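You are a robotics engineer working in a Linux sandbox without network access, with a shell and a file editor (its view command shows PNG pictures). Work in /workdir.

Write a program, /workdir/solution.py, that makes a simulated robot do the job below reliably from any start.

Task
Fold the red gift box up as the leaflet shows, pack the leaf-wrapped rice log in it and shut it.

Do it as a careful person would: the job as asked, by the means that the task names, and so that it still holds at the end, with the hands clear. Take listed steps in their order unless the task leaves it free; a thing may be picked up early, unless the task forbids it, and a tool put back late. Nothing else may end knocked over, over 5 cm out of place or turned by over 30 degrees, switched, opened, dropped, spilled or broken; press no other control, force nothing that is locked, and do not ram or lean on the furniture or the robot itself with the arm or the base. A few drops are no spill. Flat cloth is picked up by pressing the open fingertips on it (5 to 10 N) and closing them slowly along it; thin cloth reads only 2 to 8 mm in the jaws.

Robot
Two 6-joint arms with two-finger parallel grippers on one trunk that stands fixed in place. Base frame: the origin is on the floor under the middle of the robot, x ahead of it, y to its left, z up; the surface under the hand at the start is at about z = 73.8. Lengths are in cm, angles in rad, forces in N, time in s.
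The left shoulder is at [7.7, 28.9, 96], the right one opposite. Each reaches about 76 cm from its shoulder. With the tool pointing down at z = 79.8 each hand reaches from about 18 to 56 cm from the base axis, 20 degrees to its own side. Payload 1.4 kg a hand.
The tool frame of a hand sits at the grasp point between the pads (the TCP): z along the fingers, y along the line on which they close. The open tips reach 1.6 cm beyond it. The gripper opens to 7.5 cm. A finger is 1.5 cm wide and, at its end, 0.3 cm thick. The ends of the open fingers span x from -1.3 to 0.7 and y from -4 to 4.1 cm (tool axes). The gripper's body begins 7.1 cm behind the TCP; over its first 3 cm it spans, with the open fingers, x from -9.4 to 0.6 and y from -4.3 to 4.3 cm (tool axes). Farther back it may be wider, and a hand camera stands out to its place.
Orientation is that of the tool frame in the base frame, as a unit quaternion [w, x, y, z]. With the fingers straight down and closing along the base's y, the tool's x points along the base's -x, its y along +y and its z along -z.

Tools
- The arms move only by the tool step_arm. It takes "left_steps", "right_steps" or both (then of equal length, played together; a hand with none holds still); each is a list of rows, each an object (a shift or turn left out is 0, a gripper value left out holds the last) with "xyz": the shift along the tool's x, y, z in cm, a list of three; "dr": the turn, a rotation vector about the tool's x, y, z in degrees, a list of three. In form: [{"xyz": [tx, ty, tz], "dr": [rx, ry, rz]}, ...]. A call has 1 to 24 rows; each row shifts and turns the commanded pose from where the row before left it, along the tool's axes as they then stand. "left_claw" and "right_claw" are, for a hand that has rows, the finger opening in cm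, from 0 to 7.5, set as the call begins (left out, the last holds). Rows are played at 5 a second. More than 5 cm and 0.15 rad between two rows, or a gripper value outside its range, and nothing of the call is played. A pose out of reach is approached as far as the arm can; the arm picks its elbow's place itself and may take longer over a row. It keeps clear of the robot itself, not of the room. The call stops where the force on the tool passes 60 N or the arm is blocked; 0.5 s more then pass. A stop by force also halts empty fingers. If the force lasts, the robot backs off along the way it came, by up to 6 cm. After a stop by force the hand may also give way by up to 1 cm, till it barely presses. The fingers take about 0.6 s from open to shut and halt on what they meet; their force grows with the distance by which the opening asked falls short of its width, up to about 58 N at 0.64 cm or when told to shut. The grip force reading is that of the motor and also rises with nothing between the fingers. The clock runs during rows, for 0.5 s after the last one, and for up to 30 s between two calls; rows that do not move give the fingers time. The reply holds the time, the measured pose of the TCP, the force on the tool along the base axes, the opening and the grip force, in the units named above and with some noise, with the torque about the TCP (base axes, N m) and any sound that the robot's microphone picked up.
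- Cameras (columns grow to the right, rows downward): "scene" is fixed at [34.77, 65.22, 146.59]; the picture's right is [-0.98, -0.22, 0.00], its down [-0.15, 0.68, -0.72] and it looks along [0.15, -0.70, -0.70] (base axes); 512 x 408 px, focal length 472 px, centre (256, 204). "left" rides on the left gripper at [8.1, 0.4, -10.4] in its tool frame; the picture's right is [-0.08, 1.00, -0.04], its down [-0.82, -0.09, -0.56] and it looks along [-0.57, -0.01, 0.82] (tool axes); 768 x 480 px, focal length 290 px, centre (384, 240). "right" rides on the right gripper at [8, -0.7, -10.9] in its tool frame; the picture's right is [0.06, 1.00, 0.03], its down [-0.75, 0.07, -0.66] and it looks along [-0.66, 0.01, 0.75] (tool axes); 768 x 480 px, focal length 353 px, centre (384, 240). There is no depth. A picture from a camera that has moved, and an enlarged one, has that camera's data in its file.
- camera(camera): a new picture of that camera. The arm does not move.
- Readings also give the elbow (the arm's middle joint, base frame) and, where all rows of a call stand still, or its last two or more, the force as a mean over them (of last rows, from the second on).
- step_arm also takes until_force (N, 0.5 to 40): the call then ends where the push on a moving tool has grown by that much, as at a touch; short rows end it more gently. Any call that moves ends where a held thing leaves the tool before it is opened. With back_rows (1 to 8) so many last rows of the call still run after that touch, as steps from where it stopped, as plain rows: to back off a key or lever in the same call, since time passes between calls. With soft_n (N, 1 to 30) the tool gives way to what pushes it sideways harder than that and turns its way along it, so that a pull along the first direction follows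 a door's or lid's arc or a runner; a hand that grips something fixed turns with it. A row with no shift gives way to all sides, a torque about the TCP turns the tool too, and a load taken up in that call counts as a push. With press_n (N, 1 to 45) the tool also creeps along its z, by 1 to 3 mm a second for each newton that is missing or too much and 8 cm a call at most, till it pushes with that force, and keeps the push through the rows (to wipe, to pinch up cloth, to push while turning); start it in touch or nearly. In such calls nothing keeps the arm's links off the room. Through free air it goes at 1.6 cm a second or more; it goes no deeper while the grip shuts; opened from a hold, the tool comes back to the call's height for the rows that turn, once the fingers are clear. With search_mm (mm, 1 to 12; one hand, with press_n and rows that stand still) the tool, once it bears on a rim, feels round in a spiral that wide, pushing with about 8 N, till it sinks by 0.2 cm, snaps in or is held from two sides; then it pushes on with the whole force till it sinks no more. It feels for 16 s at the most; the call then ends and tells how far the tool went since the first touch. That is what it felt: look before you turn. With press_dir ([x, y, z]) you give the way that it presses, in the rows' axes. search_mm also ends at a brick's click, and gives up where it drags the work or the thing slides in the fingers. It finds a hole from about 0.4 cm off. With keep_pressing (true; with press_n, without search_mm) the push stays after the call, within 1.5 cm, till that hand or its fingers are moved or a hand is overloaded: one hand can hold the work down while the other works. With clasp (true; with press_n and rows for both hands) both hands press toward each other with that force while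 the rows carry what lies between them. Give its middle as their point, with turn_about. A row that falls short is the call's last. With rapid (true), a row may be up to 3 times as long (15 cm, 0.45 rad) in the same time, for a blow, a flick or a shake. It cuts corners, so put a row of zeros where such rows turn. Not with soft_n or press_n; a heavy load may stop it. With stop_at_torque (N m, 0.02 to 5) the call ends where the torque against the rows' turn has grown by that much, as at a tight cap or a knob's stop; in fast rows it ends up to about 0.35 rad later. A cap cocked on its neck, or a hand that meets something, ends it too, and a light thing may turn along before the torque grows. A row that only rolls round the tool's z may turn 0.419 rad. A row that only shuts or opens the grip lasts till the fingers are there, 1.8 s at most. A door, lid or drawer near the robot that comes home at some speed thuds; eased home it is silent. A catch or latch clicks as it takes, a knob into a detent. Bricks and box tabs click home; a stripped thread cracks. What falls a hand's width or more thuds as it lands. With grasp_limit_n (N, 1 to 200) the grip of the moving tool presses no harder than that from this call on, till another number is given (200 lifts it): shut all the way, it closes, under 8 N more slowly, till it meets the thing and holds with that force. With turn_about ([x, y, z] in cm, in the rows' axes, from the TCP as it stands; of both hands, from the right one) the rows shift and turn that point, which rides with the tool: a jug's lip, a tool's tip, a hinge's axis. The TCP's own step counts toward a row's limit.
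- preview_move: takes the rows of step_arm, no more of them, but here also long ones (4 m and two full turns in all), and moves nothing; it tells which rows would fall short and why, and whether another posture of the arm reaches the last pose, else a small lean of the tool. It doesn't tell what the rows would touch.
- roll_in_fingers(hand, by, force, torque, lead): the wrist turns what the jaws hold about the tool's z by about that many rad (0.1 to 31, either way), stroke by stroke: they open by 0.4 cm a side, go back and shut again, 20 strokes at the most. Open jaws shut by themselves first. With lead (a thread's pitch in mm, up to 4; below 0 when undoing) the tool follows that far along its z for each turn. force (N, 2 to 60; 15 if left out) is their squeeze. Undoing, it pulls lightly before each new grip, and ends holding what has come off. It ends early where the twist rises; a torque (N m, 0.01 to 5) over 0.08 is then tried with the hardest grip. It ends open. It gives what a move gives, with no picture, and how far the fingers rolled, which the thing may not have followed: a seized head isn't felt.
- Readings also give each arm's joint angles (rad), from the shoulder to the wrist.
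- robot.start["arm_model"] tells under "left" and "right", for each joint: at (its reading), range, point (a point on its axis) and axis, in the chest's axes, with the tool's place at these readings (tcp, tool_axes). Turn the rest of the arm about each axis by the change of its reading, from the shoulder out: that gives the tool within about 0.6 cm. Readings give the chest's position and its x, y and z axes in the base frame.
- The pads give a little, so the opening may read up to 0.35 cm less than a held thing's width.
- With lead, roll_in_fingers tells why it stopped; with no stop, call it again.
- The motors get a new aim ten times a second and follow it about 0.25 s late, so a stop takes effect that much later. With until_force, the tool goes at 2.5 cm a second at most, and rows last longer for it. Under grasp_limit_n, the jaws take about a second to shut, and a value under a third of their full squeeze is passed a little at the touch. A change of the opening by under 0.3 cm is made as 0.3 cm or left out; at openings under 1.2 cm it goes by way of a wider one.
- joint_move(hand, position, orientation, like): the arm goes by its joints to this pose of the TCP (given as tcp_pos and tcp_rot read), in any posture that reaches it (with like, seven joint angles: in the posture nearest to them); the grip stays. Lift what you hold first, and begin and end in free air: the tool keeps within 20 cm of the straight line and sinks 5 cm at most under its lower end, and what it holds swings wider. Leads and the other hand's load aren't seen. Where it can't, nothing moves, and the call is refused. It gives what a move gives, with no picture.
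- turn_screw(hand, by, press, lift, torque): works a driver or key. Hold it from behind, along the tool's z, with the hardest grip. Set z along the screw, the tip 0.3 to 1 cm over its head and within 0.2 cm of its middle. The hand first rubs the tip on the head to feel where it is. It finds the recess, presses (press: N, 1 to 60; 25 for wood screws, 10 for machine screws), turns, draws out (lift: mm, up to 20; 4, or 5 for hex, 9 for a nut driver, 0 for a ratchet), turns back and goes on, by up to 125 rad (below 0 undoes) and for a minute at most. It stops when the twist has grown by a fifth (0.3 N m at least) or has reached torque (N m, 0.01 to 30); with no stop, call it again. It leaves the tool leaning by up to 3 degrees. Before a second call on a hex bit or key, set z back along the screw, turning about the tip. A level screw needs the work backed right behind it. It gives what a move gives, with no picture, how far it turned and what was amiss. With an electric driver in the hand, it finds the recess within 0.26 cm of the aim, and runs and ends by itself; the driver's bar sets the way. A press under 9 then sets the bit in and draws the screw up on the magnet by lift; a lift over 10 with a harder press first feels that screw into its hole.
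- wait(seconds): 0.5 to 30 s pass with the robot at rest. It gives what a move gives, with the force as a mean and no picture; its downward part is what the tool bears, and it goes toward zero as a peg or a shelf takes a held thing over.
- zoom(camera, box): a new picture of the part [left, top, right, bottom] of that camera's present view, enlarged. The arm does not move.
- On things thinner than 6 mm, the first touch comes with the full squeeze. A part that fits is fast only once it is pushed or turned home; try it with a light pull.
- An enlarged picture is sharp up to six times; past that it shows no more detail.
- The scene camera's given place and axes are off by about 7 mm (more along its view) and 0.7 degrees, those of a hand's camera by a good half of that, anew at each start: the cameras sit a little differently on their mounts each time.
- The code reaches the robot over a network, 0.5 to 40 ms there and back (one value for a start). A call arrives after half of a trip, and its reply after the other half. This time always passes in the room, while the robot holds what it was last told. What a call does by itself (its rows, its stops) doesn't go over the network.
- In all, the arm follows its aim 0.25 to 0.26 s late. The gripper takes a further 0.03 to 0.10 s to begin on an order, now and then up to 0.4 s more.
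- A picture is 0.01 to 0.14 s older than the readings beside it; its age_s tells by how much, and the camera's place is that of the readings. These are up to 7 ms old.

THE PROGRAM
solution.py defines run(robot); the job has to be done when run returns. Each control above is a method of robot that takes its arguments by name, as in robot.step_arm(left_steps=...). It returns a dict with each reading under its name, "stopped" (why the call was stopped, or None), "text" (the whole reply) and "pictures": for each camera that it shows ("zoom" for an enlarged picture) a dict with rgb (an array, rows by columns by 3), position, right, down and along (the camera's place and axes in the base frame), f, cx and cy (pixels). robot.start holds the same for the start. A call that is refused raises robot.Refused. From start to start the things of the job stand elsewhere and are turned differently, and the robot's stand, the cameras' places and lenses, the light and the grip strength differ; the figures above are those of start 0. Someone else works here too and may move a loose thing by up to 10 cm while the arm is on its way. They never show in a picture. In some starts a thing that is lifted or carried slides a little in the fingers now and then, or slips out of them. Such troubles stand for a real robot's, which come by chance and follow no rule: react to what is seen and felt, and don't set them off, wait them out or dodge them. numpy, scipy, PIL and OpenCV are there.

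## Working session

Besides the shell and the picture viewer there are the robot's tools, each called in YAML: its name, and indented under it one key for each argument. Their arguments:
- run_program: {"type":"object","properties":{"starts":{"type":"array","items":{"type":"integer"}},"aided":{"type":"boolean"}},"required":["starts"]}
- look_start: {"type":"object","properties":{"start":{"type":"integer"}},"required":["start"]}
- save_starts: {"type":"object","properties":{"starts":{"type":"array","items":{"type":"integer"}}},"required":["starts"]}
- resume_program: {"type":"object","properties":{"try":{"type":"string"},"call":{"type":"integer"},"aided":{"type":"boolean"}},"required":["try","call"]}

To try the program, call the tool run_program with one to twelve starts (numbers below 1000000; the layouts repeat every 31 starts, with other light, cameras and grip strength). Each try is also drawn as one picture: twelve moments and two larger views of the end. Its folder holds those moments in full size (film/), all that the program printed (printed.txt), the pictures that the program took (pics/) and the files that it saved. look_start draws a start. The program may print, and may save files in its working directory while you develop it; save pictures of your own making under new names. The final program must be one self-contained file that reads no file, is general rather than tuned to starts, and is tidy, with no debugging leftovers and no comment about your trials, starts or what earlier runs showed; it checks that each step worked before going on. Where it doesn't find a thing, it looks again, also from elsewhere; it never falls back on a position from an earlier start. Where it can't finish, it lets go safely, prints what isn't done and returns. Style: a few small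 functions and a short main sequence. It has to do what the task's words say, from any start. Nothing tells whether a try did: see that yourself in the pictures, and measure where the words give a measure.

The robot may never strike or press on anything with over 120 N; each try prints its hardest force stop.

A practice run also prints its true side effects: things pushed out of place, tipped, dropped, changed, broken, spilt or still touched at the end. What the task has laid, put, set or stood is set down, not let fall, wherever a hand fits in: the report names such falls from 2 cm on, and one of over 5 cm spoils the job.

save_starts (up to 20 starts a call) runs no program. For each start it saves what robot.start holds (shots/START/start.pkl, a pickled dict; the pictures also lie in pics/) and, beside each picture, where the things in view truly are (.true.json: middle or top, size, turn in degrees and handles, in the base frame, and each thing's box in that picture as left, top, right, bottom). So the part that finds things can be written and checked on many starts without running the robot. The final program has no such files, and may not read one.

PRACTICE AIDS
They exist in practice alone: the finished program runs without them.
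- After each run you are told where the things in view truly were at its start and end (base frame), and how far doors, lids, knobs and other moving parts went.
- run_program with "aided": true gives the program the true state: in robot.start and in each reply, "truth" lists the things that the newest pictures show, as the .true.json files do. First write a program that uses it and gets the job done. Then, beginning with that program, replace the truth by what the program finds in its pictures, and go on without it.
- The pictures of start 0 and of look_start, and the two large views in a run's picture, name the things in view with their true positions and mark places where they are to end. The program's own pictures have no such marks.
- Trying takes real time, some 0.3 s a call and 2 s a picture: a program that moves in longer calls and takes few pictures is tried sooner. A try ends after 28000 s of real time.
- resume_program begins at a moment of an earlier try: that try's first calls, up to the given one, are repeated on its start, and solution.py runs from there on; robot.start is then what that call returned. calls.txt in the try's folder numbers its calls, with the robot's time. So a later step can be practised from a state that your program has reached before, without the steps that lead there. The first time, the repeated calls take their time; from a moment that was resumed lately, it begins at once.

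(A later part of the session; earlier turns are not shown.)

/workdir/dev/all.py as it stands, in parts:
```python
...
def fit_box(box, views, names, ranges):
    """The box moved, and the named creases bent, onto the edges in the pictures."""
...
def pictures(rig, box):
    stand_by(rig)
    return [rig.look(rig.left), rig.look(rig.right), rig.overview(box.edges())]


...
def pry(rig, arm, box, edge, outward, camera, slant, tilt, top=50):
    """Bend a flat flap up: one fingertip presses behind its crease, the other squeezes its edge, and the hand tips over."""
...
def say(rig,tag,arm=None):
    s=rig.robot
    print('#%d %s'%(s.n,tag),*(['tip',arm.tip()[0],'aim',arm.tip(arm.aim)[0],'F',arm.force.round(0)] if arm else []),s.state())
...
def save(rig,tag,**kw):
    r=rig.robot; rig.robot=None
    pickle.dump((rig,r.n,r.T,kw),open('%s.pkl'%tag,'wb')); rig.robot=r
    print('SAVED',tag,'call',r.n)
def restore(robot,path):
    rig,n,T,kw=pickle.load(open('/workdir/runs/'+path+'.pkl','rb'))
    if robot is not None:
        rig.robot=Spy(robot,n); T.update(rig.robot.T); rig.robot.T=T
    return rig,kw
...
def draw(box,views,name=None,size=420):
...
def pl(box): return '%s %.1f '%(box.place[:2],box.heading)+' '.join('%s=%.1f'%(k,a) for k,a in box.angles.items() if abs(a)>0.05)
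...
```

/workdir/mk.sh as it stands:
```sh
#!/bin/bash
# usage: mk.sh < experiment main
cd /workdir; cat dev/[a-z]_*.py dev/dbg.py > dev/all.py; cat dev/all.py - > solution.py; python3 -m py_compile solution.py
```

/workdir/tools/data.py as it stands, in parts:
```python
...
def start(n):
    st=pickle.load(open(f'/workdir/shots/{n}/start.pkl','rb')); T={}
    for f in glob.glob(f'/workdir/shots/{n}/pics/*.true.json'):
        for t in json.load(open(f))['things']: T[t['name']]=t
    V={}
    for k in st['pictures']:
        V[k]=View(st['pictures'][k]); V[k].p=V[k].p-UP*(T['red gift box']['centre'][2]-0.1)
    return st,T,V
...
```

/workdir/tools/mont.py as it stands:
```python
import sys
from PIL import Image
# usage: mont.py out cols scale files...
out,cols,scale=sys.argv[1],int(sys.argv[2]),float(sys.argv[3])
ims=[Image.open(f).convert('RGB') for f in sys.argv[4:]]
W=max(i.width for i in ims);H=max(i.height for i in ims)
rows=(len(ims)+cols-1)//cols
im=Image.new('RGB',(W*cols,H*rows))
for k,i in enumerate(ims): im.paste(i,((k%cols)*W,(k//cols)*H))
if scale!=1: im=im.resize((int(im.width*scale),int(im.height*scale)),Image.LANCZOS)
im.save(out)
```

```bash
cd /workdir && cat dev/a_core.py dev/c_box.py
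```

```text
import itertools

import cv2
import numpy as np
from scipy.ndimage import map_coordinates
from scipy.optimize import least_squares, minimize
from scipy.spatial.transform import Rotation

TABLE_GUESS = 73.8
UP = np.array([0.0, 0.0, 1.0])
TIP = np.array([0.0, 0.0, 1.6])
JOINTS = [0, 1, 3, 4, 5, 6]
SAG = np.radians([0, 0.08, 0.06, 0.6, 0.7, 0.3])


class Trouble(Exception):
    """A step did not work."""


# ---------------------------------------------------------------- geometry

def vec(*parts):
    return np.array(parts, float)


def unit(v):
    v = np.asarray(v, float)
    return v / (np.linalg.norm(v, axis=-1, keepdims=True) + 1e-12)


def rot(v):
    return cv2.Rodrigues(np.asarray(v, float))[0]


def rotvec(R):
    return Rotation.from_matrix(R).as_rotvec()


def heading(deg):
    return vec(np.cos(np.radians(deg)), np.sin(np.radians(deg)), 0)


def attitude(camera, lean=0.0, toward=0.0, slant=0.0):
    """Tool axes: fingers down with the camera side at heading `camera`, the wrist swung to that side
    by `slant`, and then all swung by `lean` so that the fingers point toward heading `toward` (degrees)."""
    x = heading(camera)
    return (rot(np.cross(-UP, heading(toward)) * np.radians(lean)) @ rot(np.cross(UP, x) * np.radians(slant))
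            @ np.c_[x, np.cross(-UP, x), -UP])


class View:
    """A picture with the place and axes of its camera."""

    def __init__(self, picture):
        self.rgb = picture["rgb"]
        self.smooth = cv2.GaussianBlur(self.rgb.astype(np.float32), (0, 0), 0.7)
        self.f = picture["f"]
        self.centre = vec(picture["cx"], picture["cy"]) - 0.5
        self.p = np.array(picture["position"], float)
        self.R = Rotation.from_matrix(np.c_[picture["right"], picture["down"], picture["along"]]).as_matrix()

    def project(self, points, pose=None):
        p, R = pose or (self.p, self.R)
        d = (points - p) @ R
        return self.centre + self.f * d[..., :2] / np.maximum(d[..., 2:], 0.5)

    def ray(self, pixel):
        d = (np.asarray(pixel, float) - self.centre) / self.f
        return np.concatenate([d, np.ones(d.shape[:-1] + (1,))], -1) @ self.R.T

    def colours(self, pixels):
        at = [pixels[..., 1], pixels[..., 0]]
        return np.stack([map_coordinates(self.smooth[..., c], at, order=1, cval=np.nan) for c in range(3)], -1)


# -------------------------------------------------------------------- arms

class Arm:
    """One arm. `chain` is what the motors read; `tip` is where the fingertips
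    truly are, in a frame that has the table top at z = 0."""

    def __init__(self, start, name):
        model, chest = start["arm_model"][name], np.array(start["chest position"])
        self.name, self.side = name, 1 if name == "left" else -1
        self.zero = np.array(model["at"])[JOINTS]
        self.limits = np.array(model["range"])[JOINTS]
        self.points = np.array(model["point"])[JOINTS] + chest
        self.axes = unit(np.array(model["axis"])[JOINTS])
        self.tool = np.array(model["tcp"]) + chest, Rotation.from_matrix(np.array(model["tool_axes"]).T).as_matrix()
        eye = View(start["pictures"][name])
        self.mount = self.tool[1].T @ (eye.p - self.tool[0]), self.tool[1].T @ eye.R
        self.errors = np.zeros(15)
        self.sightings = []
        self.q = self.aim = self.zero

    def chain(self, q):
        R, t, points, axes = np.eye(3), np.zeros(3), [], []
        for axis, point, turn in zip(self.axes, self.points, q - self.zero):
            points.append(R @ point + t)
            axes.append(R @ axis)
            R = R @ rot(axis * turn)
            t = points[-1] - R @ point
        return R @ self.tool[0] + t, R @ self.tool[1], np.array(points), np.array(axes)

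    def inverse(self, p, R, q):
        weight = vec(1, 1, 1, 20, 20, 20)
        for _ in range(60):
            at, axes_now, points, axes = self.chain(q)
            miss = np.r_[p - at, cv2.Rodrigues(R @ axes_now.T)[0].ravel()] * weight
            if np.linalg.norm(miss) < 0.003:
                break
            J = np.c_[np.cross(axes, at - points), axes].T * weight[:, None]
            step = np.linalg.solve(J.T @ J + np.eye(6), J.T @ miss)
            q = np.clip(q + step / max(1, abs(step).max() / 0.4), *self.limits.T)
        return q, np.linalg.norm(miss)

    def sag(self, q):
        p, R, points, axes = self.chain(q)
        places = np.array([points[0], points[1:3].mean(0), points[2:4].mean(0), 0.2 * points[3] + 0.8 * points[4],
                           points[5] - 3.5 * R[:, 2], p + R @ [-4, 0, -9]])
        weights = vec(0, 14.4, 9.6, 4.6, 3.9, 6.9)
        levers = np.array([weights[j:] @ (places[j:] - points[j]) for j in range(6)]) / 100
        return SAG * (axes * np.cross(levers, -UP)).sum(1)

    def tip(self, q=None, errors=None, sag=None):
        q = self.q if q is None else q
        errors = self.errors if errors is None else errors
        p, R = self.chain(q + errors[:6] + (self.sag(q) if sag is None else sag))[:2]
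        return p + errors[6:9] - TABLE_GUESS * UP + R @ TIP, R

    def eye_in_tool(self, errors):
        return self.mount[0] + errors[9:12] - TIP, rot(errors[12:]) @ self.mount[1]

    def eye(self, q, errors=None, sag=None):
        errors = self.errors if errors is None else errors
        (p, R), (at, axes) = self.tip(q, errors, sag), self.eye_in_tool(errors)
        return p + R @ at, R @ axes

    def reach(self, p, R, seed=None, margin=0.02):
        """Motor angles that put the fingertips at a pose, or None."""
        seed = self.zero if seed is None else seed
        limits, self.limits = self.limits, self.limits + self.errors[:6, None]
        q, miss = self.inverse(p - R @ TIP + TABLE_GUESS * UP - self.errors[6:9], R, seed + self.errors[:6])
        self.limits = limits
        q = q - self.errors[:6]
        q = q - self.sag(q)
        inside = min((q - limits[:, 0]).min(), (limits[:, 1] - q).min())
        return q if miss < 0.05 and inside > margin and q[2] > 0.45 else None


class Rig:
    """Both arms and the cameras."""

    def __init__(self, robot):
        self.robot = robot
        self.arms = self.left, self.right = [Arm(robot.start, name) for name in ("left", "right")]
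        self.scene = View(robot.start["pictures"]["scene"])
        self.scene.p = self.scene.p - TABLE_GUESS * UP
        self.note(robot.start)

    def note(self, reply):
        self.reply = reply
        for arm in self.arms:
            w, x, y, z = reply[arm.name + "_tcp_rot"]
            arm.q = arm.inverse(np.array(reply[arm.name + "_tcp_pos"]), Rotation.from_quat([x, y, z, w]).as_matrix(),
                                np.array(reply[arm.name + "_joint angles"])[JOINTS])[0]
            arm.force = np.array(reply[arm.name + "_contact_force"])
            arm.opening = reply[arm.name + "_grip_width"]

    def play(self, tracks, claws=None, **options):
        """Run each arm through its list of motor angles, one row each."""
        count = max(len(track) for track in tracks.values())
        for first in range(0, count, 24):
            call = dict(options)
            for arm, track in tracks.items():
                rows = call[arm.name + "_steps"] = []
                for i in range(first, min(first + 24, count)):
                    p, R = arm.chain(arm.aim)[:2]
                    arm.aim = track[min(i, len(track) - 1)]
                    to, axes = arm.chain(arm.aim)[:2]
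                    rows.append({"xyz": (R.T @ (to - p)).tolist(), "dr": np.degrees(rotvec(R.T @ axes)).tolist()})
                if (claws or {}).get(arm) is not None:
                    call[arm.name + "_claw"] = float(claws[arm])
            self.note(self.robot.step_arm(**call))
            if self.reply["stopped"] or "out of reach" in self.reply["text"]:
                for arm in tracks:
                    arm.aim = arm.q
                return False
        return True

    def track(self, arm, poses, pace=2.5):
        """Motor angles along straight lines through fingertip poses."""
        q, track = arm.aim, []
        p, R = arm.tip(q)
        for to, axes in poses:
            axes = R if axes is None else axes
            turn = rotvec(axes @ R.T)
            count = int(max(np.linalg.norm(to - p) / pace, np.linalg.norm(turn) / 0.13)) + 1
            for share in np.arange(1, count + 1) / count:
                q = arm.reach(p + (to - p) * share, rot(turn * share) @ R, q, margin=0.0)
                if q is None:
                    raise Trouble(f"the {arm.name} hand cannot reach {np.round(to, 1)}")
                track.append(q)
            p, R = to, axes
        return track

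    def swing(self, arm, q):
        """Motor angles along the straight way of the joints."""
        count = 1
        while True:
            track = np.linspace(arm.aim, q, count + 1)
            poses = [arm.chain(step)[:2] for step in track]
            size = max(max(np.linalg.norm(a[0] - b[0]) / 4.0, np.linalg.norm(rotvec(a[1].T @ b[1])) / 0.14)
                       for a, b in zip(poses, poses[1:]))
            if size <= 1:
                return list(track[1:])
            count = int(count * size) + 1

    def move(self, arm, poses, pace=2.5, claw=None, rest=0, **options):
        track = self.track(arm, poses, pace)
        return self.play({arm: track + track[-1:] * rest}, {arm: claw}, **options)

    def grip(self, arm, claw, rows=1, **options):
        return self.play({arm: [arm.aim] * rows}, {arm: claw}, **options)

    def look(self, arm):
        view = View(self.robot.camera(camera=arm.name)["pictures"][arm.name])
        R = view.R @ arm.mount[1].T
        view.q = arm.inverse(view.p - R @ arm.mount[0], R, arm.q)[0]
        view.p, view.R = arm.eye(view.q)
        return view

    def overview(self, points=None):
        """The scene camera's picture, enlarged round the given points."""
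        if points is None:
            view = View(self.robot.camera(camera="scene")["pictures"]["scene"])
        else:
            pixels, size = self.scene.project(points), self.scene.rgb.shape[1::-1]
            box = np.r_[np.clip(pixels.min(0) - 8, 0, np.subtract(size, 40)), np.clip(pixels.max(0) + 8, 40, size)]
            view = View(self.robot.zoom(camera="scene", box=[int(b) for b in box])["pictures"]["zoom"])
        view.p, view.R = self.scene.p, self.scene.R
        return view


# ------------------------------------------------------- the box as it folds

def mirrored(half):
    return half + [(u, -v) for u, v in half[::-1]]


def lay_out_panels():
    """Each panel's parent, a point of its crease, the way it extends from there, and its corners."""
    panels = {
        "base": (None, (0, 0), (1, 0), mirrored([(-5.09, 9.075), (5.09, 9.075)])),
        "front": ("base", (-5.09, 0), (-1, 0), mirrored(OUTLINE[1:4] + [(-5.09, 8.85)])),
        "back": ("base", (5.09, 0), (1, 0), mirrored([(5.09, 8.85), (10.8, 8.85)])),
        "lid": ("back", (10.8, 0), (1, 0), mirrored([(10.8, 8.27), (20.76, 8.27)])),
        "tuck": ("lid", (20.76, 0), (1, 0), mirrored(OUTLINE[29:35]))}
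    ear = [(5.33, 8.85), (5.33, 13.3), (5.7, 13.52), (9.05, 13.52), (10.5, 11.05), (10.66, 8.85)]
    for side, sign in (("left", 1), ("right", -1)):
        for name, parent, crease, corners in (
                ("front ear", "front", 8.85, [(-u, v) for u, v in ear[::-1]]),
                ("back ear", "back", 8.85, ear),
                ("outer", "base", 9.075, [(-5.2, 9.075), (-5.2, 14.78), (5.2, 14.78), (5.2, 9.075)]),
                ("top", side + " outer", 14.78, [(-4.9, 14.78), (-4.9, 15.27), (4.9, 15.27), (4.9, 14.78)]),
                ("inner", side + " top", 15.27, [(-4.88, 15.27), (-4.6, 20.8), (4.6, 20.8), (4.88, 15.27)]),
                ("wing", "lid", 8.27, [(11.03, 8.27), (11.14, 9.05)] + OUTLINE[21:28])):
            panels[f"{side} {name}"] = parent, (0, sign * crease), (0, sign), [(u, sign * v) for u, v in corners[::sign]]
    return {name: (parent, vec(*point, 0), vec(*way, 0), np.c_[corners, np.zeros(len(corners))])
            for name, (parent, point, way, corners) in panels.items()}


PANELS = lay_out_panels()
NAMES = list(PANELS)


def lay_out_edges():
    """Points along all cuts and creases: place, outward direction, panel, and the crease it lies on (or -1)."""
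    rows = []
    for index, (name, (_, _, _, corners)) in enumerate(PANELS.items()):
        for a, b in zip(corners, np.roll(corners, -1, 0)):
            creases = [i for i, (other, (parent, point, way, _)) in enumerate(PANELS.items())
                       if parent and name in (other, parent) and abs((a - point) @ way) + abs((b - point) @ way) < 0.02]
            count = int(np.linalg.norm(b - a) / 0.6)
            if index not in creases:
                rows += [(a + (b - a) * (i + 0.5) / count, np.cross(UP, unit(b - a)), index, max(creases, default=-1))
                         for i in range(count)]
    return [np.array(column) for column in zip(*rows)]


EDGE_POINTS, EDGE_OUTWARD, EDGE_PANEL, EDGE_CREASE = lay_out_edges()


class Box:
    """Where the box stands (x, y, heading of its lid side in rad) and how far each crease is bent (degrees)."""

    def __init__(self, place, angles=None):
        self.place, self.angles = np.array(place, float), dict(angles or dict.fromkeys(PANELS, 0.0))

    @property
    def heading(self):
        return np.degrees(self.place[2])

    def at(self, u, v, z=0.0):
        return laid(self.place, (u, v, z))

    def hand(self, camera, lean=0.0, toward=0.0, slant=0.0):
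        return attitude(camera + self.heading, lean, toward + self.heading, slant)

    def changed(self, shift=0.0, bends=()):
        box = Box(self.place + shift, self.angles)
        for name, bend in bends:
            box.angles[name] += bend
        return box

    def frames(self):
        """Axes and origin that carry each panel from the flat blank to where it is now."""
        axes, origins = [rot(UP * self.place[2])], [self.at(0, 0, CARD / 2)]
        for name in NAMES[1:]:
            parent, point, way, _ = PANELS[name]
            R, origin = axes[NAMES.index(parent)], origins[NAMES.index(parent)]
            axes.append(R @ rot(vec(way[1], -way[0], 0) * np.radians(self.angles[name])))
            origins.append(origin + (R - axes[-1]) @ point)
        return np.array(axes), np.array(origins)

    def edges(self):
        axes, origins = self.frames()
        return np.einsum("nij,nj->ni", axes[EDGE_PANEL], EDGE_POINTS) + origins[EDGE_PANEL]

    def hidden(self, points, eye):
        """Which of the points lie behind a panel."""
        hidden = np.zeros(len(points), bool)
        for (_, _, _, corners), R, origin in zip(PANELS.values(), *self.frames()):
            a, b = (points - origin) @ R, (eye - origin) @ R
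            hit = (a + (b - a) * (a[:, 2:] / (a[:, 2:] - b[2] + 1e-9)))[:, None] - corners
            sides = np.roll(corners, -1, 0) - corners
            within = (sides[:, 0] * hit[..., 1] < sides[:, 1] * hit[..., 0])[:, np.linalg.norm(sides, axis=1) > 1.6]
            hidden |= (a[:, 2] * np.sign(b[2]) < -0.05) & within.all(1) & (np.linalg.norm(hit, axis=2).min(1) < 11)
        return hidden

    def outline(self, view):
        """The edges that a camera sees: their indices, pixels, and outward normals in the picture."""
        axes, points = self.frames()[0][EDGE_PANEL], self.edges()
        outward, face = np.einsum("nij,nj->ni", axes, EDGE_OUTWARD), axes[:, :, 2]
        pixels = view.project(points)
        along, out, thick = (view.project(points + step) - pixels
                             for step in (0.6 * np.cross(face, outward), 0.1 * outward, 0.4 * CARD * face))
        normals = unit(along)[:, ::-1] * [-1, 1]
        normals *= np.sign((normals * out).sum(1))[:, None]
        pixels += normals * (abs((normals * thick).sum(1)) * (EDGE_CREASE < 0))[:, None]
        bent = np.array([abs(self.angles[name]) > 25 for name in NAMES] + [True])[EDGE_CREASE]
        inside = ((pixels > 4) & (pixels < np.array(view.rgb.shape[1::-1]) - 4)).all(1)
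        seen = np.flatnonzero(bent & inside & (np.linalg.norm(along, axis=1) > 1.5) & ~self.hidden(points, view.p))
        return seen, pixels[seen], normals[seen]


def contrast(view, pixels, normals, span):
    """How strongly red card ends at each offset across the given edges."""
    steps = np.arange(-span - 2.5, span + 2.6, 0.5)
    colours = view.colours(pixels[:, None] + normals[:, None] * steps[:, None])
    tone = np.log(colours + 25)
    change = np.linalg.norm(tone[:, 3:-7] - tone[:, 7:-3], axis=2) + 1.5 * (redness(colours[:, 3:-7]) - redness(colours[:, 7:-3]))
    return steps[5:-5], np.nan_to_num(change) * (redness(colours[:, :-10]) > 0.24) * (redness(colours[:, 10:]) > 0.04)


def match(box, views, span=1.5):
    """How well the pictures bear out each edge point, summed over the pictures; 0 is no evidence."""
    total = np.zeros(len(EDGE_POINTS))
    for view in views:
        seen, pixels, normals = box.outline(view)
        total[seen] += np.minimum(contrast(view, pixels, normals, span)[1].max(1) / 0.15, 1) - 0.4
    return total


def fit_box(box, views, names, ranges):
    """The box moved, and the named creases bent, onto the edges in the pictures."""
    spread = np.r_[2, 2, 0.1, [10] * len(names), ([0.04] * 3 + [0.002] * 3) * len(views)]
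    x, poses = np.zeros(len(spread)), [(view.p, view.R) for view in views]

    def state(x):
        slips = x[3 + len(names):].reshape(-1, 6)
        return box.changed(x[:3], zip(names, x[3:])), [(p + s[:3], rot(s[3:]) @ R) for (p, R), s in zip(poses, slips)]

    for span in ranges:
        found, now = [], state(x)[0]
        for view in views:
            seen, pixels, normals = now.outline(view)
            steps, change = contrast(view, pixels, normals, span)
            keep = change.max(1) > 0.07
            offsets = steps[(np.sqrt(np.maximum(change, 0)) * (1 - 0.3 * abs(steps) / span)).argmax(1)]
            found.append((seen[keep], (view.project(now.edges()[seen]) + normals * offsets[:, None])[keep], normals[keep]))

        def misses(x):
            moved, eyes = state(x)
            points = moved.edges()
            gaps = np.concatenate([((view.project(points[seen], eye) - pixels) * normals).sum(1)
                                   for view, eye, (seen, pixels, normals) in zip(views, eyes, found)])
            return np.r_[np.sign(gaps) * np.sqrt(np.log1p((gaps / max(0.8, span / 5)) ** 2)), x / spread]

        x = least_squares(misses, x, x_scale=spread, max_nfev=8).x
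        for view, eye in zip(views, state(x)[1]):
            view.p, view.R = eye
    return state(x)[0]
```

```bash
cd /workdir && cat dev/e_moves.py dev/f_fold.py dev/dbg.py; cat dev/main_to_B.txt; cat /tmp/main.py
```

```text
# ------------------------------------------------------------ moving things

def posture(arm, p, R, margin=0.06):
    """Motor angles for a fingertip pose, tried from several rolls of the wrist, or None."""
    for roll in (0, 1.4, -1.4):
        q = arm.reach(p, R, vec(0.5 * arm.side, 0.6, 1.7, 0.6, 1.57, roll), margin)
        if q is not None:
            return q
    return None


def fly(rig, goals, claw=None, rest=0):
    """Swing the arms through free air to fingertip poses."""
    tracks = {}
    for arm, (p, R) in goals.items():
        q = posture(arm, p, R, 0.0)
        if q is None:
            raise Trouble(f"the {arm.name} hand cannot reach {np.round(p, 1)}")
        tracks[arm] = rig.swing(arm, q) + [q] * rest
    if not rig.play(tracks, dict.fromkeys(goals, claw)):
        raise Trouble("an arm was stopped on its way")


def stand_by(rig, *arms):
    """Hands up and back, their cameras on the work."""
    fly(rig, {arm: (vec(28, 19 * arm.side, 17), attitude(145 * arm.side)) for arm in arms or rig.arms}, 7.5, rest=2)


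def pictures(rig, box):
    stand_by(rig)
    return [rig.look(rig.left), rig.look(rig.right), rig.overview(box.edges())]


def lowest(p, R, opening):
    """Height of the hand's lowest corner."""
    corners = [(x, side * y, -back) for side in (1, -1) for x, y, back in (
        (0.6, opening / 2 + 0.2, 0), (-0.5, opening / 2 + 0.2, 0), (-10, 5, 7), (10.5, 2.5, 9.5), (-8, 3, 20))]
    return (p + np.array(corners) @ R.T)[:, 2].min()


def log_grip(log, pitch, tilt, flip):
    axis = np.degrees(log[2])
    R = rot(heading(axis) * np.radians(tilt)) @ attitude(axis + flip, pitch, axis)
    p = laid(log, (0, 0, LOG_RADIUS)) + 1.3 * R[:, 2]
    return p - R[:, 2] * max(0.5 - lowest(p, R, 6.0), 0) / -R[2, 2], R


def plan_carry(arm, log, goals, tilts):
    """The most upright grip that reaches both the log and one of the goals."""
    ways = itertools.product(range(-60, 61, 10), range(-30, 31, 10), (0, 180))
    for pitch, tilt, flip in sorted(ways, key=lambda way: abs(way[0]) + 1.6 * abs(way[1])):
        grips = []
        for options in ([(log, tilt)], [(goal + [0, 0, turn], end) for goal in goals for turn in (0, np.pi)
                                        for end in tilts if abs(end - tilt) <= 20]):
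            for place, roll in options:
                p, R = log_grip(place, pitch, roll, flip)
                if p[2] < 2.3 and all(posture(arm, p + lift * UP, R) is not None for lift in (0, 8)):
                    grips.append((p, R))
                    break
            else:
                break
        if len(grips) == 2:
            return grips
    return None


def spot_log(rig):
    """The log's place, from wherever it shows best."""
    for attempt in range(2):
        views = [rig.overview()] + [rig.look(arm) for arm in rig.arms if attempt]
        place, shown = max(filter(None, map(find_log, views)), key=lambda found: found[1], default=(None, 0))
        if shown > (0.4 if attempt else 0.8):
            return place
        stand_by(rig)
    raise Trouble("the log is not in sight")


def pick_log(rig, goals, tilts):
    """Take hold of the log softly. Returns the arm, and its pose for putting the log down at a goal."""
    log = spot_log(rig)
    for _ in range(6):
        plans = ((arm, plan_carry(arm, log, goals, tilts)) for arm in (rig.right, rig.left))
        arm, grips = next((plan for plan in plans if plan[1]), (None, None))
        if not grips:
            raise Trouble("the log is out of reach")
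        p, R = grips[0]
        fly(rig, {arm: (p + 8 * UP, R)}, 7.5, rest=2)
        seen = find_log(rig.look(arm))
        before, log = log, seen[0] if seen and seen[1] > 0.7 else spot_log(rig)
        if np.linalg.norm(log[:2] - before[:2]) < 1.0 and abs(np.sin(log[2] - before[2])) < 0.12:
            p = p + np.r_[log[:2] - before[:2], 0]
            fly(rig, {arm: (p + 8 * UP, R)})
            rig.move(arm, [(p, R)], 1.5, rest=1)
            rig.grip(arm, 0, grasp_limit_n=4.5)
            if 3.5 < arm.opening < 5.4:
                return arm, grips[1]
            let_go(rig, arm, 7.5)
            log = spot_log(rig)
    raise Trouble("the log could not be gripped")


def let_go(rig, arm, opening):
    rig.grip(arm, opening, grasp_limit_n=200)
    rig.move(arm, [(arm.tip(arm.aim)[0] + 8 * UP, None)], 1.5)
    stand_by(rig, arm)


def put_log_aside(rig, spot):
    for _ in range(4):
        if np.linalg.norm(spot_log(rig)[:2] - spot[:2]) < 2.5:
            return
        arm, (p, R) = pick_log(rig, [spot + [0, 0, turn] for turn in (0, 0.25, -0.25)], (0, 10, -10, 20, -20))
        rig.move(arm, [(arm.tip(arm.aim)[0] + 1.8 * UP, None), (p + 1.8 * UP, R), (p, R)], 1.2, rest=1)
        let_go(rig, arm, 6.5)
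    raise Trouble("the log could not be put aside")


def spoke(box, centre, way):
    """The farthest point of the blank in a direction that a fingertip can safely press."""
    outline = laid(box.place, mirrored(OUTLINE) @ np.eye(2, 3))[:, :2].astype(np.float32)
    return next(far * way for far in range(14, 0, -1) if cv2.pointPolygonTest(outline, tuple((centre + far * way)[:2]), True) > 2.2)


def drag(rig, box, goal):
    """Slide the flat blank one stroke toward a place, under one fingertip, or under two to turn it."""
    start, end = box.at(3, 0), laid(goal, (3, 0, 0))
    both = np.linalg.norm(end - start) < 6
    turn = np.clip((goal[2] - box.place[2] + np.pi) % (2 * np.pi) - np.pi, -1.0, 1.0) * both
    spokes = ({arm: spoke(box, start, heading(90 * arm.side - np.degrees(turn) / 2)) for arm in rig.arms} if both
              else {rig.left if start[1] > 0 else rig.right: 0 * UP})
    axes = {arm: attitude(145 * arm.side, 28, -45 * arm.side) for arm in spokes}
    lead = dict.fromkeys(spokes, -1.1 * UP)

    def target(arm, share):
        return start + (end - start) * share + rot(UP * turn * share) @ spokes[arm]

    fly(rig, {arm: (target(arm, 0) + 5 * UP, axes[arm]) for arm in spokes}, claw=0)
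    for share in [*np.linspace(0, 1, 2 + int(np.linalg.norm(end - start) / 3 + 5 * abs(turn))), 1, 1]:
        rig.play({arm: rig.track(arm, [(target(arm, share) + lead[arm], axes[arm])], 1.5) for arm in spokes})
        for arm in spokes:
            lead[arm] = np.clip(lead[arm] + (target(arm, share) - arm.tip()[0]) * [0.8, 0.8, 0], -4.5, 4.5)
    rig.play({arm: rig.track(arm, [(arm.tip()[0] + lift * UP, None) for lift in (-0.8, 1, 6)], 1.5) for arm in spokes})


def bring_blank(rig, box, goal):
    for _ in range(12):
        if np.linalg.norm(box.place[:2] - goal[:2]) < 1.8 and np.cos(box.place[2] - goal[2]) > np.cos(0.08):
            return box
        drag(rig, box, goal)
        stand_by(rig)
        views = [rig.look(rig.left), rig.look(rig.right), rig.overview()]
        box = fit_box(Box(search_blank(*views)[0]), views, [], (12, 6, 3))
        say(rig,'drag '+pl(box))
    raise Trouble("the flat box could not be slid into reach")

# ------------------------------------------------------------------ folding

def hold_down(rig, arm, p, R):
    fly(rig, {arm: (p + 9 * UP, R)}, claw=0)
    rig.move(arm, [(p + UP, R), (p - 1.4 * UP, R)], 1.5)


def back_off(rig, arm, far=8.0):
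    p, R = arm.tip(arm.aim)
    rig.move(arm, [(arm.tip()[0] + UP, R), (arm.tip()[0] + UP - far * R[:, 2], R)], 1.5)


def by_finger(point, R, opening, way):
    """The hand's pose that puts at `point` the fingertip which lies toward `way`."""
    return point - R[:, 1] * np.sign(R[:, 1] @ way) * opening / 2, R


def pry(rig, arm, box, edge, outward, camera, slant, tilt, top=50):
    """Bend a flat flap up: one fingertip presses behind its crease, the other squeezes its edge, and the hand tips over."""
    out = heading(box.heading + outward)
    p, R = by_finger(box.at(*edge) + 0.6 * out, box.hand(camera, -tilt, outward, slant), 7.5, out)
    fly(rig, {arm: (p + 6 * UP, R)}, 7.5)
    rig.move(arm, [(p + 0.6 * UP, R), (p - 1.4 * UP, R)], 1.0)
    rig.grip(arm, 4, grasp_limit_n=4)
    pivot = (arm.tip()[0] - out * arm.opening / 2) * [1, 1, 0] - 1.3 * UP
    print('   pry',arm.opening,((pivot-box.at(*edge))@out).round(2),arm.tip()[0][2].round(2),np.degrees(arm.tip()[1][2,1]).round(1),arm.force.round(),end=' ')
    rig.move(arm, [by_finger(pivot, box.hand(camera, lean, outward, slant), arm.opening, -out) for lean in np.arange(5, top + 1, 7)])
    print(arm.opening)
    rig.grip(arm, 7.5, grasp_limit_n=200)
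    rig.move(arm, [(arm.tip()[0] + 7 * UP, R)])

import pickle, os, time, copy
np.set_printoptions(precision=2, suppress=True, linewidth=220)
SHORT={'front wall':'F','back wall':'B','lid':'lid','tuck flap':'tuck','left front ear':'eFL','right front ear':'eFR','left back ear':'eBL','right back ear':'eBR','left outer wall':'oL','left wall top':'tL','left inner wall':'iL','right outer wall':'oR','right wall top':'tR','right inner wall':'iR','left lid wing':'wL','right lid wing':'wR'}
class Spy:
    def __init__(s,robot,n=0):
        s.r=robot; s.start=robot.start; s.Refused=robot.Refused; s.T={}; s.n=n; s.take(robot.start)
    def take(s,r):
        s.fresh={t['name'] for t in r.get('truth') or []}
        for t in r.get('truth') or []: s.T[t['name']]=t
    def __getattr__(s,k):
        def f(**a):
            r=getattr(s.r,k)(**a); s.n+=1; s.take(r)
            if k in('step_arm','wait'):
                extra=[l for l in r['text'].split('\n') if not l.startswith(('time:','left_','right_','chest','left joints allow','right joints allow'))]
                if extra or r['stopped']: print('   !! call',s.n,r['stopped'],extra)
            return r
        return f
    def state(s):
        b=s.T.get('red gift box')
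        if not b: return ''
        return 'box %s %d t%d '%(b['centre'],(b['yaw']+90+180)%360-180,b['tilt'])+' '.join('%s=%d%s'%(v,round(s.T['red gift box '+k]['now']),'' if 'red gift box '+k in s.fresh else '?') for k,v in SHORT.items() if 'red gift box '+k in s.T and abs(s.T['red gift box '+k]['now'])>=0.5)
def say(rig,tag,arm=None):
    s=rig.robot
    print('#%d %s'%(s.n,tag),*(['tip',arm.tip()[0],'aim',arm.tip(arm.aim)[0],'F',arm.force.round(0)] if arm else []),s.state())
import sys, types
_m=sys.modules['_sol']=types.ModuleType('_sol')
for _n,_c in list(globals().items()):
    if isinstance(_c,type) and _c.__module__==__name__: _c.__module__='_sol'; setattr(_m,_n,_c)
def save(rig,tag,**kw):
    r=rig.robot; rig.robot=None
    pickle.dump((rig,r.n,r.T,kw),open('%s.pkl'%tag,'wb')); rig.robot=r
    print('SAVED',tag,'call',r.n)
def restore(robot,path):
    rig,n,T,kw=pickle.load(open('/workdir/runs/'+path+'.pkl','rb'))
    if robot is not None:
        rig.robot=Spy(robot,n); T.update(rig.robot.T); rig.robot.T=T
    return rig,kw
def peek(rig,p,r=8):
    return rig.overview(np.array(p)+np.array(list(itertools.product((-r,r),(-r,r),(0,r*0.7)))))
def draw(box,views,name=None,size=420):
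    tiles=[]
    for v in views:
        seen,px,n=box.outline(v); allp=v.project(box.edges())
        lo=np.clip(allp.min(0)-10,0,None).astype(int); hi=np.minimum(allp.max(0)+10,v.rgb.shape[1::-1]).astype(int)
        s=size/max(hi-lo); im=cv2.resize(v.rgb[lo[1]:hi[1],lo[0]:hi[0]],None,fx=s,fy=s,interpolation=cv2.INTER_CUBIC)
        c=contrast(v,px,n,1.5)[1].max(1)
        for p,k in zip(px,c): cv2.circle(im,tuple(int(a) for a in((p-lo+0.5)*s)),1,(0,255,0) if k>0.07 else (0,0,255),-1)
        tiles.append(np.pad(im,((0,max(0,size+1-im.shape[0])),(0,0),(0,0))))
    im=np.hstack(tiles)
    if name: cv2.imwrite(name+'.png',im[...,::-1])
    return im
def pl(box): return '%s %.1f '%(box.place[:2],box.heading)+' '.join('%s=%.1f'%(k,a) for k,a in box.angles.items() if abs(a)>0.05)
def guarded(f):
    def run(robot):
        try: f(robot)
        except Trouble as e:
            import traceback; print('TROUBLE',e,[(x.name,x.lineno) for x in traceback.extract_tb(e.__traceback__)][1:])
    return run
def shot(rig,box,tag,arm=None,c=(5,0),r=16):
    peek(rig,box.at(*c),r); say(rig,tag,arm)
@guarded
def run(robot):
    rig=Rig(Spy(robot)); box=Box(calibrate(rig)); say(rig,'cal '+pl(box))
    centre,spot,(edge,slope,free)=find_room([rig.overview()]+[s[0] for a in rig.arms for s in a.sightings],box,spot_log(rig)); print(centre,spot,edge,slope)
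    cv2.imwrite('free.png',free[::-1,::-1]*255)
    for a in rig.arms: a.sightings=[]
    save(rig,'cal',box=box,centre=centre,spot=spot)
    put_log_aside(rig,spot); say(rig,'aside')
    box=bring_blank(rig,box,vec(*centre,np.radians(95)))
    save(rig,'b',box=box,centre=centre)
@guarded
def run(robot):
    rig,kw=restore(robot,'019_start%d/b'%(0 if robot.start['time']<140 else 9)); box=kw['box']; L,Rt=rig.arms
    for i,tilt in enumerate((2,1.2,3)):
        if box.angles['front']<15: pry(rig,Rt,box,(-10.78,3.5),180,90,0,tilt); stand_by(rig,Rt)
        if box.angles['tuck']<15: pry(rig,L,box,(25.98,2),0,90,0,tilt)
        V=pictures(rig,box)
        for n in ('front','tuck'): box.angles[n]=rig.robot.T['red gift box '+{'front':'front wall','tuck':'tuck flap'}[n]]['now']
        box=fit_box(box,V,['front','tuck'],(20,12,6,3)); say(rig,pl(box)); draw(box,V,'f%d'%i)
        if min(box.angles['front'],box.angles['tuck'])>15: break
    save(rig,'p',box=box,V=V,centre=kw['centre'])
```

```bash
cd /workdir && cat dev/b_flat.py dev/d_things.py; cat tools/show.sh; ls runs | tail -20
```

```text
# ---------------------------------------------------------- the flat blank

# Half of the blank's outline (cm): u runs from the front wall to the lid, v to the left.
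OUTLINE = [(-9.7, 0), (-10.0, 0.75), (-10.78, 1.1), (-10.78, 8.85), (-10.66, 8.85), (-10.5, 11.05), (-9.05, 13.52),
           (-5.7, 13.52), (-5.2, 13.52), (-5.2, 14.78), (-4.9, 14.78), (-4.6, 20.8), (4.6, 20.8), (4.9, 14.78),
           (5.2, 14.78), (5.2, 13.52), (5.7, 13.52), (9.05, 13.52), (10.5, 11.05), (10.6, 9.9), (11.0, 9.6),
           (11.5, 9.9), (12.1, 10.7), (12.9, 11.5), (13.95, 12.3), (15.25, 13.13), (18.6, 13.13), (20.35, 8.27),
           (20.76, 8.27), (20.76, 7.85), (23.75, 7.85), (24.6, 7.68), (25.3, 7.2), (25.8, 6.5), (25.98, 5.65),
           (25.98, 0)]
CARD = 0.2


def redness(colours):
    return (colours[..., 0] - colours[..., 1]) / (colours[..., 0] + colours[..., 1] + 20)


def laid(place, points):
    """Points of the blank's frame on the table; place is x, y and the lid's heading (rad)."""
    return np.asarray(points, float) @ rot(UP * place[2]).T + [place[0], place[1], 0]


def outline_samples():
    """Points along the blank's outline, with the outward direction at each."""
    points, normals = [], []
    for a, b in zip(np.array(OUTLINE), np.array(OUTLINE[1:])):
        count, (du, dv) = int(np.linalg.norm(b - a) / 0.6), unit(b - a)
        for i, side in itertools.product(range(count), (1, -1)):
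            u, v = a + (b - a) * (i + 0.5) / count
            points.append((u, side * v, 0))
            normals.append((-dv, side * du, 0))
    return np.array(points), np.array(normals)


def table_map(view, height=0.0, cell=0.5):
    """The picture spread over the table, with the place of each cell."""
    x, y = np.meshgrid(np.arange(-5, 100, cell), np.arange(-55, 70, cell), indexing="ij")
    cells = np.stack([x, y, np.full_like(x, height)], -1)
    return view.colours(view.project(cells)), cells


def card_evidence(view):
    """For each cell of the table's map: 1 where it looks like card, -1 like table, 0 like neither."""
    colours, cells = table_map(view)
    red = np.nan_to_num(redness(colours))
    coloured = np.nan_to_num(np.ptp(colours, axis=-1) / (colours.max(-1) + 10)) > 0.17
    near = coloured & (abs(cells[..., 0] - 50) < 20) & (abs(cells[..., 1] - 5) < 45)
    if near.sum() < 200:
        return 0 * red
    table, card = np.percentile(red[near], [25, 93])
    return np.clip((red - 0.4 * table - 0.6 * card) * 5 / (card - table + 1e-3), -1, 1) * coloured


def search_blank(*views):
    """Place of the flat blank that best matches the pictures, and how well (0 to 1)."""
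    evidence = np.clip(sum(map(card_evidence, views)), -1, 1).astype(np.float32)
    cells = table_map(views[0])[1]
    corners = np.array([(u, v, 0) for u, v in OUTLINE] + [(u, -v, 0) for u, v in OUTLINE[::-1]])
    best = np.zeros(3), 0.0
    for turn in np.radians(np.arange(0, 360, 3)):
        shape = np.zeros((121, 121), np.uint8)
        cv2.fillPoly(shape, [np.round(laid((0, 0, turn), corners)[:, 1::-1] * 2 + 60).astype(np.int32)], 1)
        pattern = 2.0 * shape - cv2.dilate(shape, np.ones((9, 9), np.uint8))
        _, score, _, (j, i) = cv2.minMaxLoc(cv2.matchTemplate(evidence, pattern.astype(np.float32), cv2.TM_CCORR))
        if score / abs(pattern).sum() > best[1]:
            best = vec(*cells[i + 60, j + 60, :2], turn), score / abs(pattern).sum()
    return best


def trace_outline(view, place, pose_of, spread, ranges):
    """Fit the unknowns of `pose_of` (a camera pose) to the blank's edges in a picture.
    Returns them and the edges that agree: points, their pixels and the normals there."""
    points, outward = outline_samples()
    points, outward = laid(place, points), outward @ rot(UP * place[2]).T
    points[:, 2] = np.where(((view.p - points) * outward).sum(1) > 0, 0.02, CARD - 0.02)
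    x = np.zeros(len(spread))
    for span in ranges:
        pose = pose_of(x)
        pixels = view.project(points, pose)
        normals = unit(view.project(points + 0.1 * np.cross(UP, outward), pose) - pixels)[:, ::-1] * [-1, 1]
        steps = np.arange(-span - 3, span + 3.1, 0.5)
        colours = view.colours(pixels[:, None] + normals[:, None] * steps[:, None])
        red = redness(colours)
        drop = np.nan_to_num(red[:, 4:-8] - red[:, 8:-4]) * (red[:, :-12] > 0.22)
        drop *= colours[:, 12:, 0] > 0.45 * colours[:, :-12, 0]
        seen = drop.max(1) > 0.05
        found = (pixels + normals * steps[6:-6][drop.argmax(1), None])[seen]

        def misses(x):
            return np.r_[((view.project(points[seen], pose_of(x)) - found) * normals[seen]).sum(1), x / spread]

        x = least_squares(misses, x, loss="cauchy", f_scale=max(0.7, span / 6), x_scale=spread, max_nfev=20).x
    good = abs(misses(x)[:len(found)]) < 1.2
    return x, (points[seen][good], found[good], normals[seen][good])


def refine_blank(view, place, ranges=(8, 5, 3)):
    """The blank's place by its edges, and the number of edge points that agree."""
    centre = vec(place[0], place[1], 0)

    def pose_of(x):
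        back = rot(-UP * x[2])
        return centre + back @ (view.p - centre - [x[0], x[1], 0]), back @ view.R

    x, edges = trace_outline(view, place, pose_of, vec(3, 3, 0.1), ranges)
    return place + x, len(edges[0])


def sight(view, place, ranges):
    """A camera's true pose by the flat blank at a known place, and the edges that gave it."""
    def pose_of(x):
        return view.p + x[:3], rot(x[3:]) @ view.R

    x, edges = trace_outline(view, place, pose_of, vec(1.5, 1.5, 1.5, 0.08, 0.08, 0.08), ranges)
    return pose_of(x), edges


# ------------------------------------------------------------- calibration

ERROR_SPREAD = np.r_[[0.04] * 6, [2.0] * 3, [0.7] * 3, [0.006] * 3]


def find_fingertips(arm, view):
    """Corners of the two fingertips in the tool's frame, with their pixels, where they show against the card."""
    found = []
    for side in (-1, 1):
        corner = vec(0.6, side * (arm.opening / 2 + 0.12), 0)
        u, v = np.round(view.project(corner, arm.eye_in_tool(arm.errors))).astype(int) - 40
        patch = view.rgb[v:v + 80, u:u + 80].astype(np.float32)
        vivid = cv2.resize(patch[..., 0] - patch[..., 1], None, fx=4, fy=4, interpolation=cv2.INTER_CUBIC)
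        if redness(patch[:4]).min() < 0.2:
            continue
        _, labels, stats, _ = cv2.connectedComponentsWithStats((vivid < 0.52 * np.median(vivid[:16])).astype(np.uint8))
        if len(stats) > 1:
            rows, columns = np.nonzero(labels == 1 + stats[1:, cv2.CC_STAT_AREA].argmax())
            top = columns[rows <= rows.min() + 6]
            if rows.min() > 16 and rows.max() == 319 and np.ptp(top) < 48:
                found.append((corner, vec(u + top.mean() / 4 - 0.375, v + rows.min() / 4 - 0.25)))
    return found


def solve_errors(arm):
    """Joint offsets, the arm's stand and the camera's seat, from all its sightings of the blank."""
    def misses(errors):
        parts = [errors / ERROR_SPREAD]
        for view, sag, (points, pixels, normals), tips in arm.sightings:
            parts.append(((view.project(points, arm.eye(view.q, errors, sag)) - pixels) * normals).sum(1) / 3)
            parts += [(view.project(corner, arm.eye_in_tool(errors)) - pixel) * 1.5 for corner, pixel in tips]
        return np.concatenate(parts)

    fit = least_squares(misses, arm.errors, loss="soft_l1", x_scale=ERROR_SPREAD, max_nfev=25)
    arm.errors = fit.x
    for view, *_ in arm.sightings:
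        view.p, view.R = arm.eye(view.q)
    return 3 * np.median(abs(fit.fun))


def viewpoints(arm, place, count):
    """Postures, as different as can be, from which the hand's camera sees the blank."""
    target, found = laid(place, (4, 0, 0)), []
    for camera, lean, toward in itertools.product(range(0, 360, 30), (12, 35), range(0, 360, 60)):
        R = attitude(camera, lean, toward)
        along = R @ [-0.52, 0, 0.85]
        p = target - 30 * along - R @ arm.eye_in_tool(arm.errors)[0]
        if along[2] < -0.65 and p[2] > 9.5 and p[0] < 54:
            q = arm.reach(p, R, margin=0.12)
            if q is not None and 0.8 < q[2] < 2.5:
                found.append(q)
    chosen = sorted(found, key=lambda q: np.linalg.norm(q - arm.q))[:1]
    while len(chosen) < min(count, len(found)):
        chosen.append(max(found, key=lambda q: min(np.linalg.norm((q - c) * [1, 1, 1, 1, 1.5, 0.5]) for c in chosen)))
    return sorted(chosen, key=lambda q: q[5])


def park(rig, *arms):
    rig.play({arm: rig.swing(arm, vec(0, -0.3, 2.05, 1.38, 1.57, 0)) for arm in arms})


def spot_blank(rig):
    """The flat blank's place by the scene camera, with the enlarged picture that gave it."""
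    for _ in range(3):
        place, score = search_blank(rig.overview())
        if score > 0.35:
            view = rig.overview(laid(place, outline_samples()[0]))
            return refine_blank(view, place, (14, 8, 5, 3))[0], view
    raise Trouble("the flat box is not in sight")


def calibrate(rig):
    """Use the flat blank as a target to learn where the cameras and fingertips truly are. Returns its place."""
    park(rig, *rig.arms)
    place, view = spot_blank(rig)
    rig.scene.p, rig.scene.R = sight(view, place, (6, 4, 3))[0]
    for arm in rig.arms:
        for _ in range(3):
            arm.sightings, miss = [], np.inf
            for q in viewpoints(arm, place, 7):
                rig.play({arm: rig.swing(arm, q) + [q] * 3}, {arm: 7.5})
                view = rig.look(arm)
                edges = sight(view, place, (50, 35, 25, 16, 10, 6, 4, 3))[1]
                if len(edges[0]) > 60:
                    arm.sightings.append((view, arm.sag(view.q), edges, find_fingertips(arm, view)))
                    miss = solve_errors(arm)
            park(rig, arm)
            before, place = place, spot_blank(rig)[0]
            if len(arm.sightings) > 3 and miss < 1.2 and np.linalg.norm(laid(place, (20, 0, 0)) - laid(before, (20, 0, 0))) < 0.4:
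                break
            arm.errors = np.zeros(15)
        else:
            raise Trouble(f"the {arm.name} hand could not be calibrated")
    return place

# ------------------------------------------------------ the log and the table

LOG_RADIUS, LOG_CORE = 2.25, 4.0


def yellowness(colours):
    return (colours[..., 1] - colours[..., 2]) / (colours[..., 1] + colours[..., 2] + 20)


def find_log(view):
    """The log's place (x, y, heading of its axis in rad) and the share of it that shows, or None."""
    colours, cells = table_map(view, LOG_RADIUS)
    red, yellow = redness(colours), yellowness(colours)
    near = (abs(cells[..., 0] - 52) < 33) & (abs(cells[..., 1]) < 42)
    coloured = near & (red + yellow > 0.14)
    if coloured.sum() < 200:
        return None
    green = near & (red < min(np.percentile(red[coloured], 35) - 0.06, 0.07)) & (yellow > 0.13)
    green = cv2.morphologyEx(green.astype(np.uint8), cv2.MORPH_CLOSE, np.ones((5, 5), np.uint8))
    count, labels = cv2.connectedComponents(cv2.morphologyEx(green, cv2.MORPH_OPEN, np.ones((3, 3), np.uint8)))
    blobs = [labels == i for i in range(1, count) if 40 < (labels == i).sum() < 700]
    if not blobs:
        return None
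    blob = max(blobs, key=lambda b: np.nansum(yellow[b] - 2 * red[b]))
    middle = cells[blob].mean(0)
    around = np.linalg.norm(cells - middle, axis=-1) < 12
    rays, evidence = unit(cells[around] - view.p), np.where(blob, 1.0, -1.0 * coloured)[around]

    def cover(place):
        core = laid(place, [(u, 0, LOG_RADIUS) for u in np.linspace(-LOG_CORE, LOG_CORE, 9)]) - view.p
        gap = np.sqrt(abs((core ** 2).sum(1) - (rays @ core.T) ** 2).min(1))
        return np.clip(LOG_RADIUS + 0.5 - gap, 0, 1)

    first = max((vec(*middle[:2], turn) for turn in np.arange(0, np.pi, 0.15)), key=lambda p: cover(p) @ evidence)
    place = minimize(lambda p: -cover(p) @ evidence, first, method="Nelder-Mead",
                     options={"initial_simplex": first + np.eye(4, 3) * [1, 1, 0.15], "xatol": 0.01}).x
    return place, cover(place) @ (evidence > 0) / cover(place).sum()


def bare_table(view, box):
    """Which cells of the table's map show bare table top."""
    colours = table_map(view, cell=1.0)[0]
    points, outward = outline_samples()
    rim = view.colours(view.project(laid(box.place, points + 1.5 * outward)))
    hue, rim = (np.stack([redness(c), yellowness(c)], -1) for c in (colours, rim))
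    return (abs(hue - np.median(rim[rim.sum(1) > 0.12], axis=0)) < [0.04, 0.075]).all(-1)


def find_room(views, box, log):
    """Where on the table to fold the box (x, y), and where the log is out of the way meanwhile."""
    cells = table_map(views[0], cell=1.0)[1]
    free = sum(cv2.morphologyEx(bare_table(view, box).astype(np.uint8), cv2.MORPH_OPEN, np.ones((3, 3))) * weight
               for view, weight in zip(views, [3] + [1] * len(views))) >= 3
    free = free.astype(np.uint8)
    for points in (box.edges(), laid(log, mirrored([(-8, 4), (8, 4)]) @ np.eye(2, 3))):
        cv2.fillConvexPoly(free, cv2.convexHull(np.round((points - cells[0, 0])[:, 1::-1]).astype(np.int32)), 1)
    free = cv2.morphologyEx(free, cv2.MORPH_CLOSE, np.ones((3, 3)))
    y = np.arange(-25, 30)

    def step_at(line):
        rows = np.round(line[0] + line[1] * y - cells[0, 0, 0]).astype(int) + np.arange(-5, 5)[:, None]
        return (free[rows, y - int(cells[0, 0, 1])].mean(1) * np.sign(np.arange(-5, 5) + 0.5)).sum()

    edge, slope = max(itertools.product(range(14, 42), np.arange(-0.4, 0.41, 0.04)), key=step_at)
    centre = vec(np.clip(edge + 18, 39, 45), 3)
    clearance = cv2.distanceTransform(free, cv2.DIST_L2, 5)
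    spots = [vec(*centre + (far * heading(way))[:2], np.radians(way + 90)) for far in (29, 31) for way in range(-60, -34, 5)]
    return centre, max(spots, key=lambda s: min(clearance[tuple((s[:2] - cells[0, 0, :2]).astype(int))], 9)
                       - 0.1 * np.linalg.norm(s[:2] - centre - [19, -22])), (edge, slope, free)
#!/bin/bash
# show.sh cols scale n1 n2 ...  (indices from the end if negative) of latest run's pics
d=${D:-$(ls -dt /workdir/runs/*/ | head -1)}
python3 - "$d" "$@" <<'P'
import sys,glob,subprocess
d,cols,scale,*idx=sys.argv[1:]
f=sorted(glob.glob(d+'/pics/*.png')); f=[x for x in f if '/000_' not in x]
sel=[]
for i in idx:
    if ':' in i: sel+=f[slice(*[int(a) if a else None for a in i.split(':')])]
    else: sel.append(f[int(i)])
print(len(f),[s.split('/')[-1][:-4] for s in sel])
subprocess.run(['python3','/workdir/tools/mont.py','/tmp/m.png',cols,scale]+sel)
P
007_start0
008_start0
009_start0
010_start0
011_start0
012_start0
013_start0
014_start0
016_start0
017_start0
018_start0
019_start0
019_start21
019_start7
019_start9
020_start0
021_start0
022_start0
023_start0
024_start9
```

View /workdir/start0/pics/000_scene.png

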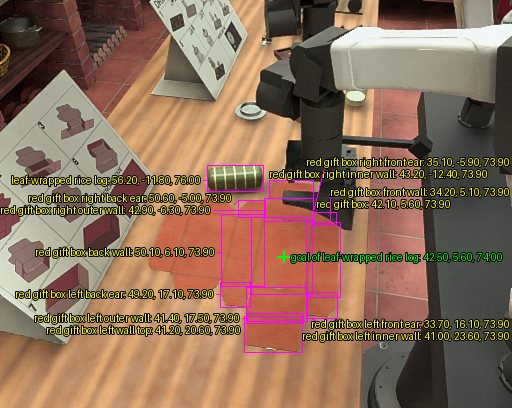

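```bash
cd /workdir && cat > /tmp/main.py <<'E'
@guarded
def run(robot):
    rig,kw=restore(robot,'019_start%d/b'%(0 if robot.start['time']<140 else 9)); box=kw['box']; L,Rt=rig.arms
    for i,tilt in enumerate((2,1.2,3)):
        if box.angles['front']<15: pry(rig,L,box,(-10.78,3.5),180,90,0,tilt)
        if box.angles['tuck']<15: pry(rig,L,box,(25.98,2),0,90,0,tilt)
        V=pictures(rig,box)
        for n in ('front','tuck'): box.angles[n]=rig.robot.T['red gift box '+{'front':'front wall','tuck':'tuck flap'}[n]]['now']
        box=fit_box(box,V,['front','tuck'],(20,12,6,3)); say(rig,pl(box)); draw(box,V,'f%d'%i)
        if min(box.angles['front'],box.angles['tuck'])>15: break
    save(rig,'p',box=box,V=V,centre=kw['centre'])
E
./mk.sh < /tmp/main.py; tail -3 runs/019_start0/calls.txt; tail -3 runs/019_start9/calls.txt
```

```text
109 133.5 s camera
110 133.6 s camera
111 133.6 s camera
115 143.9 s camera
116 144.0 s camera
117 144.0 s camera
```

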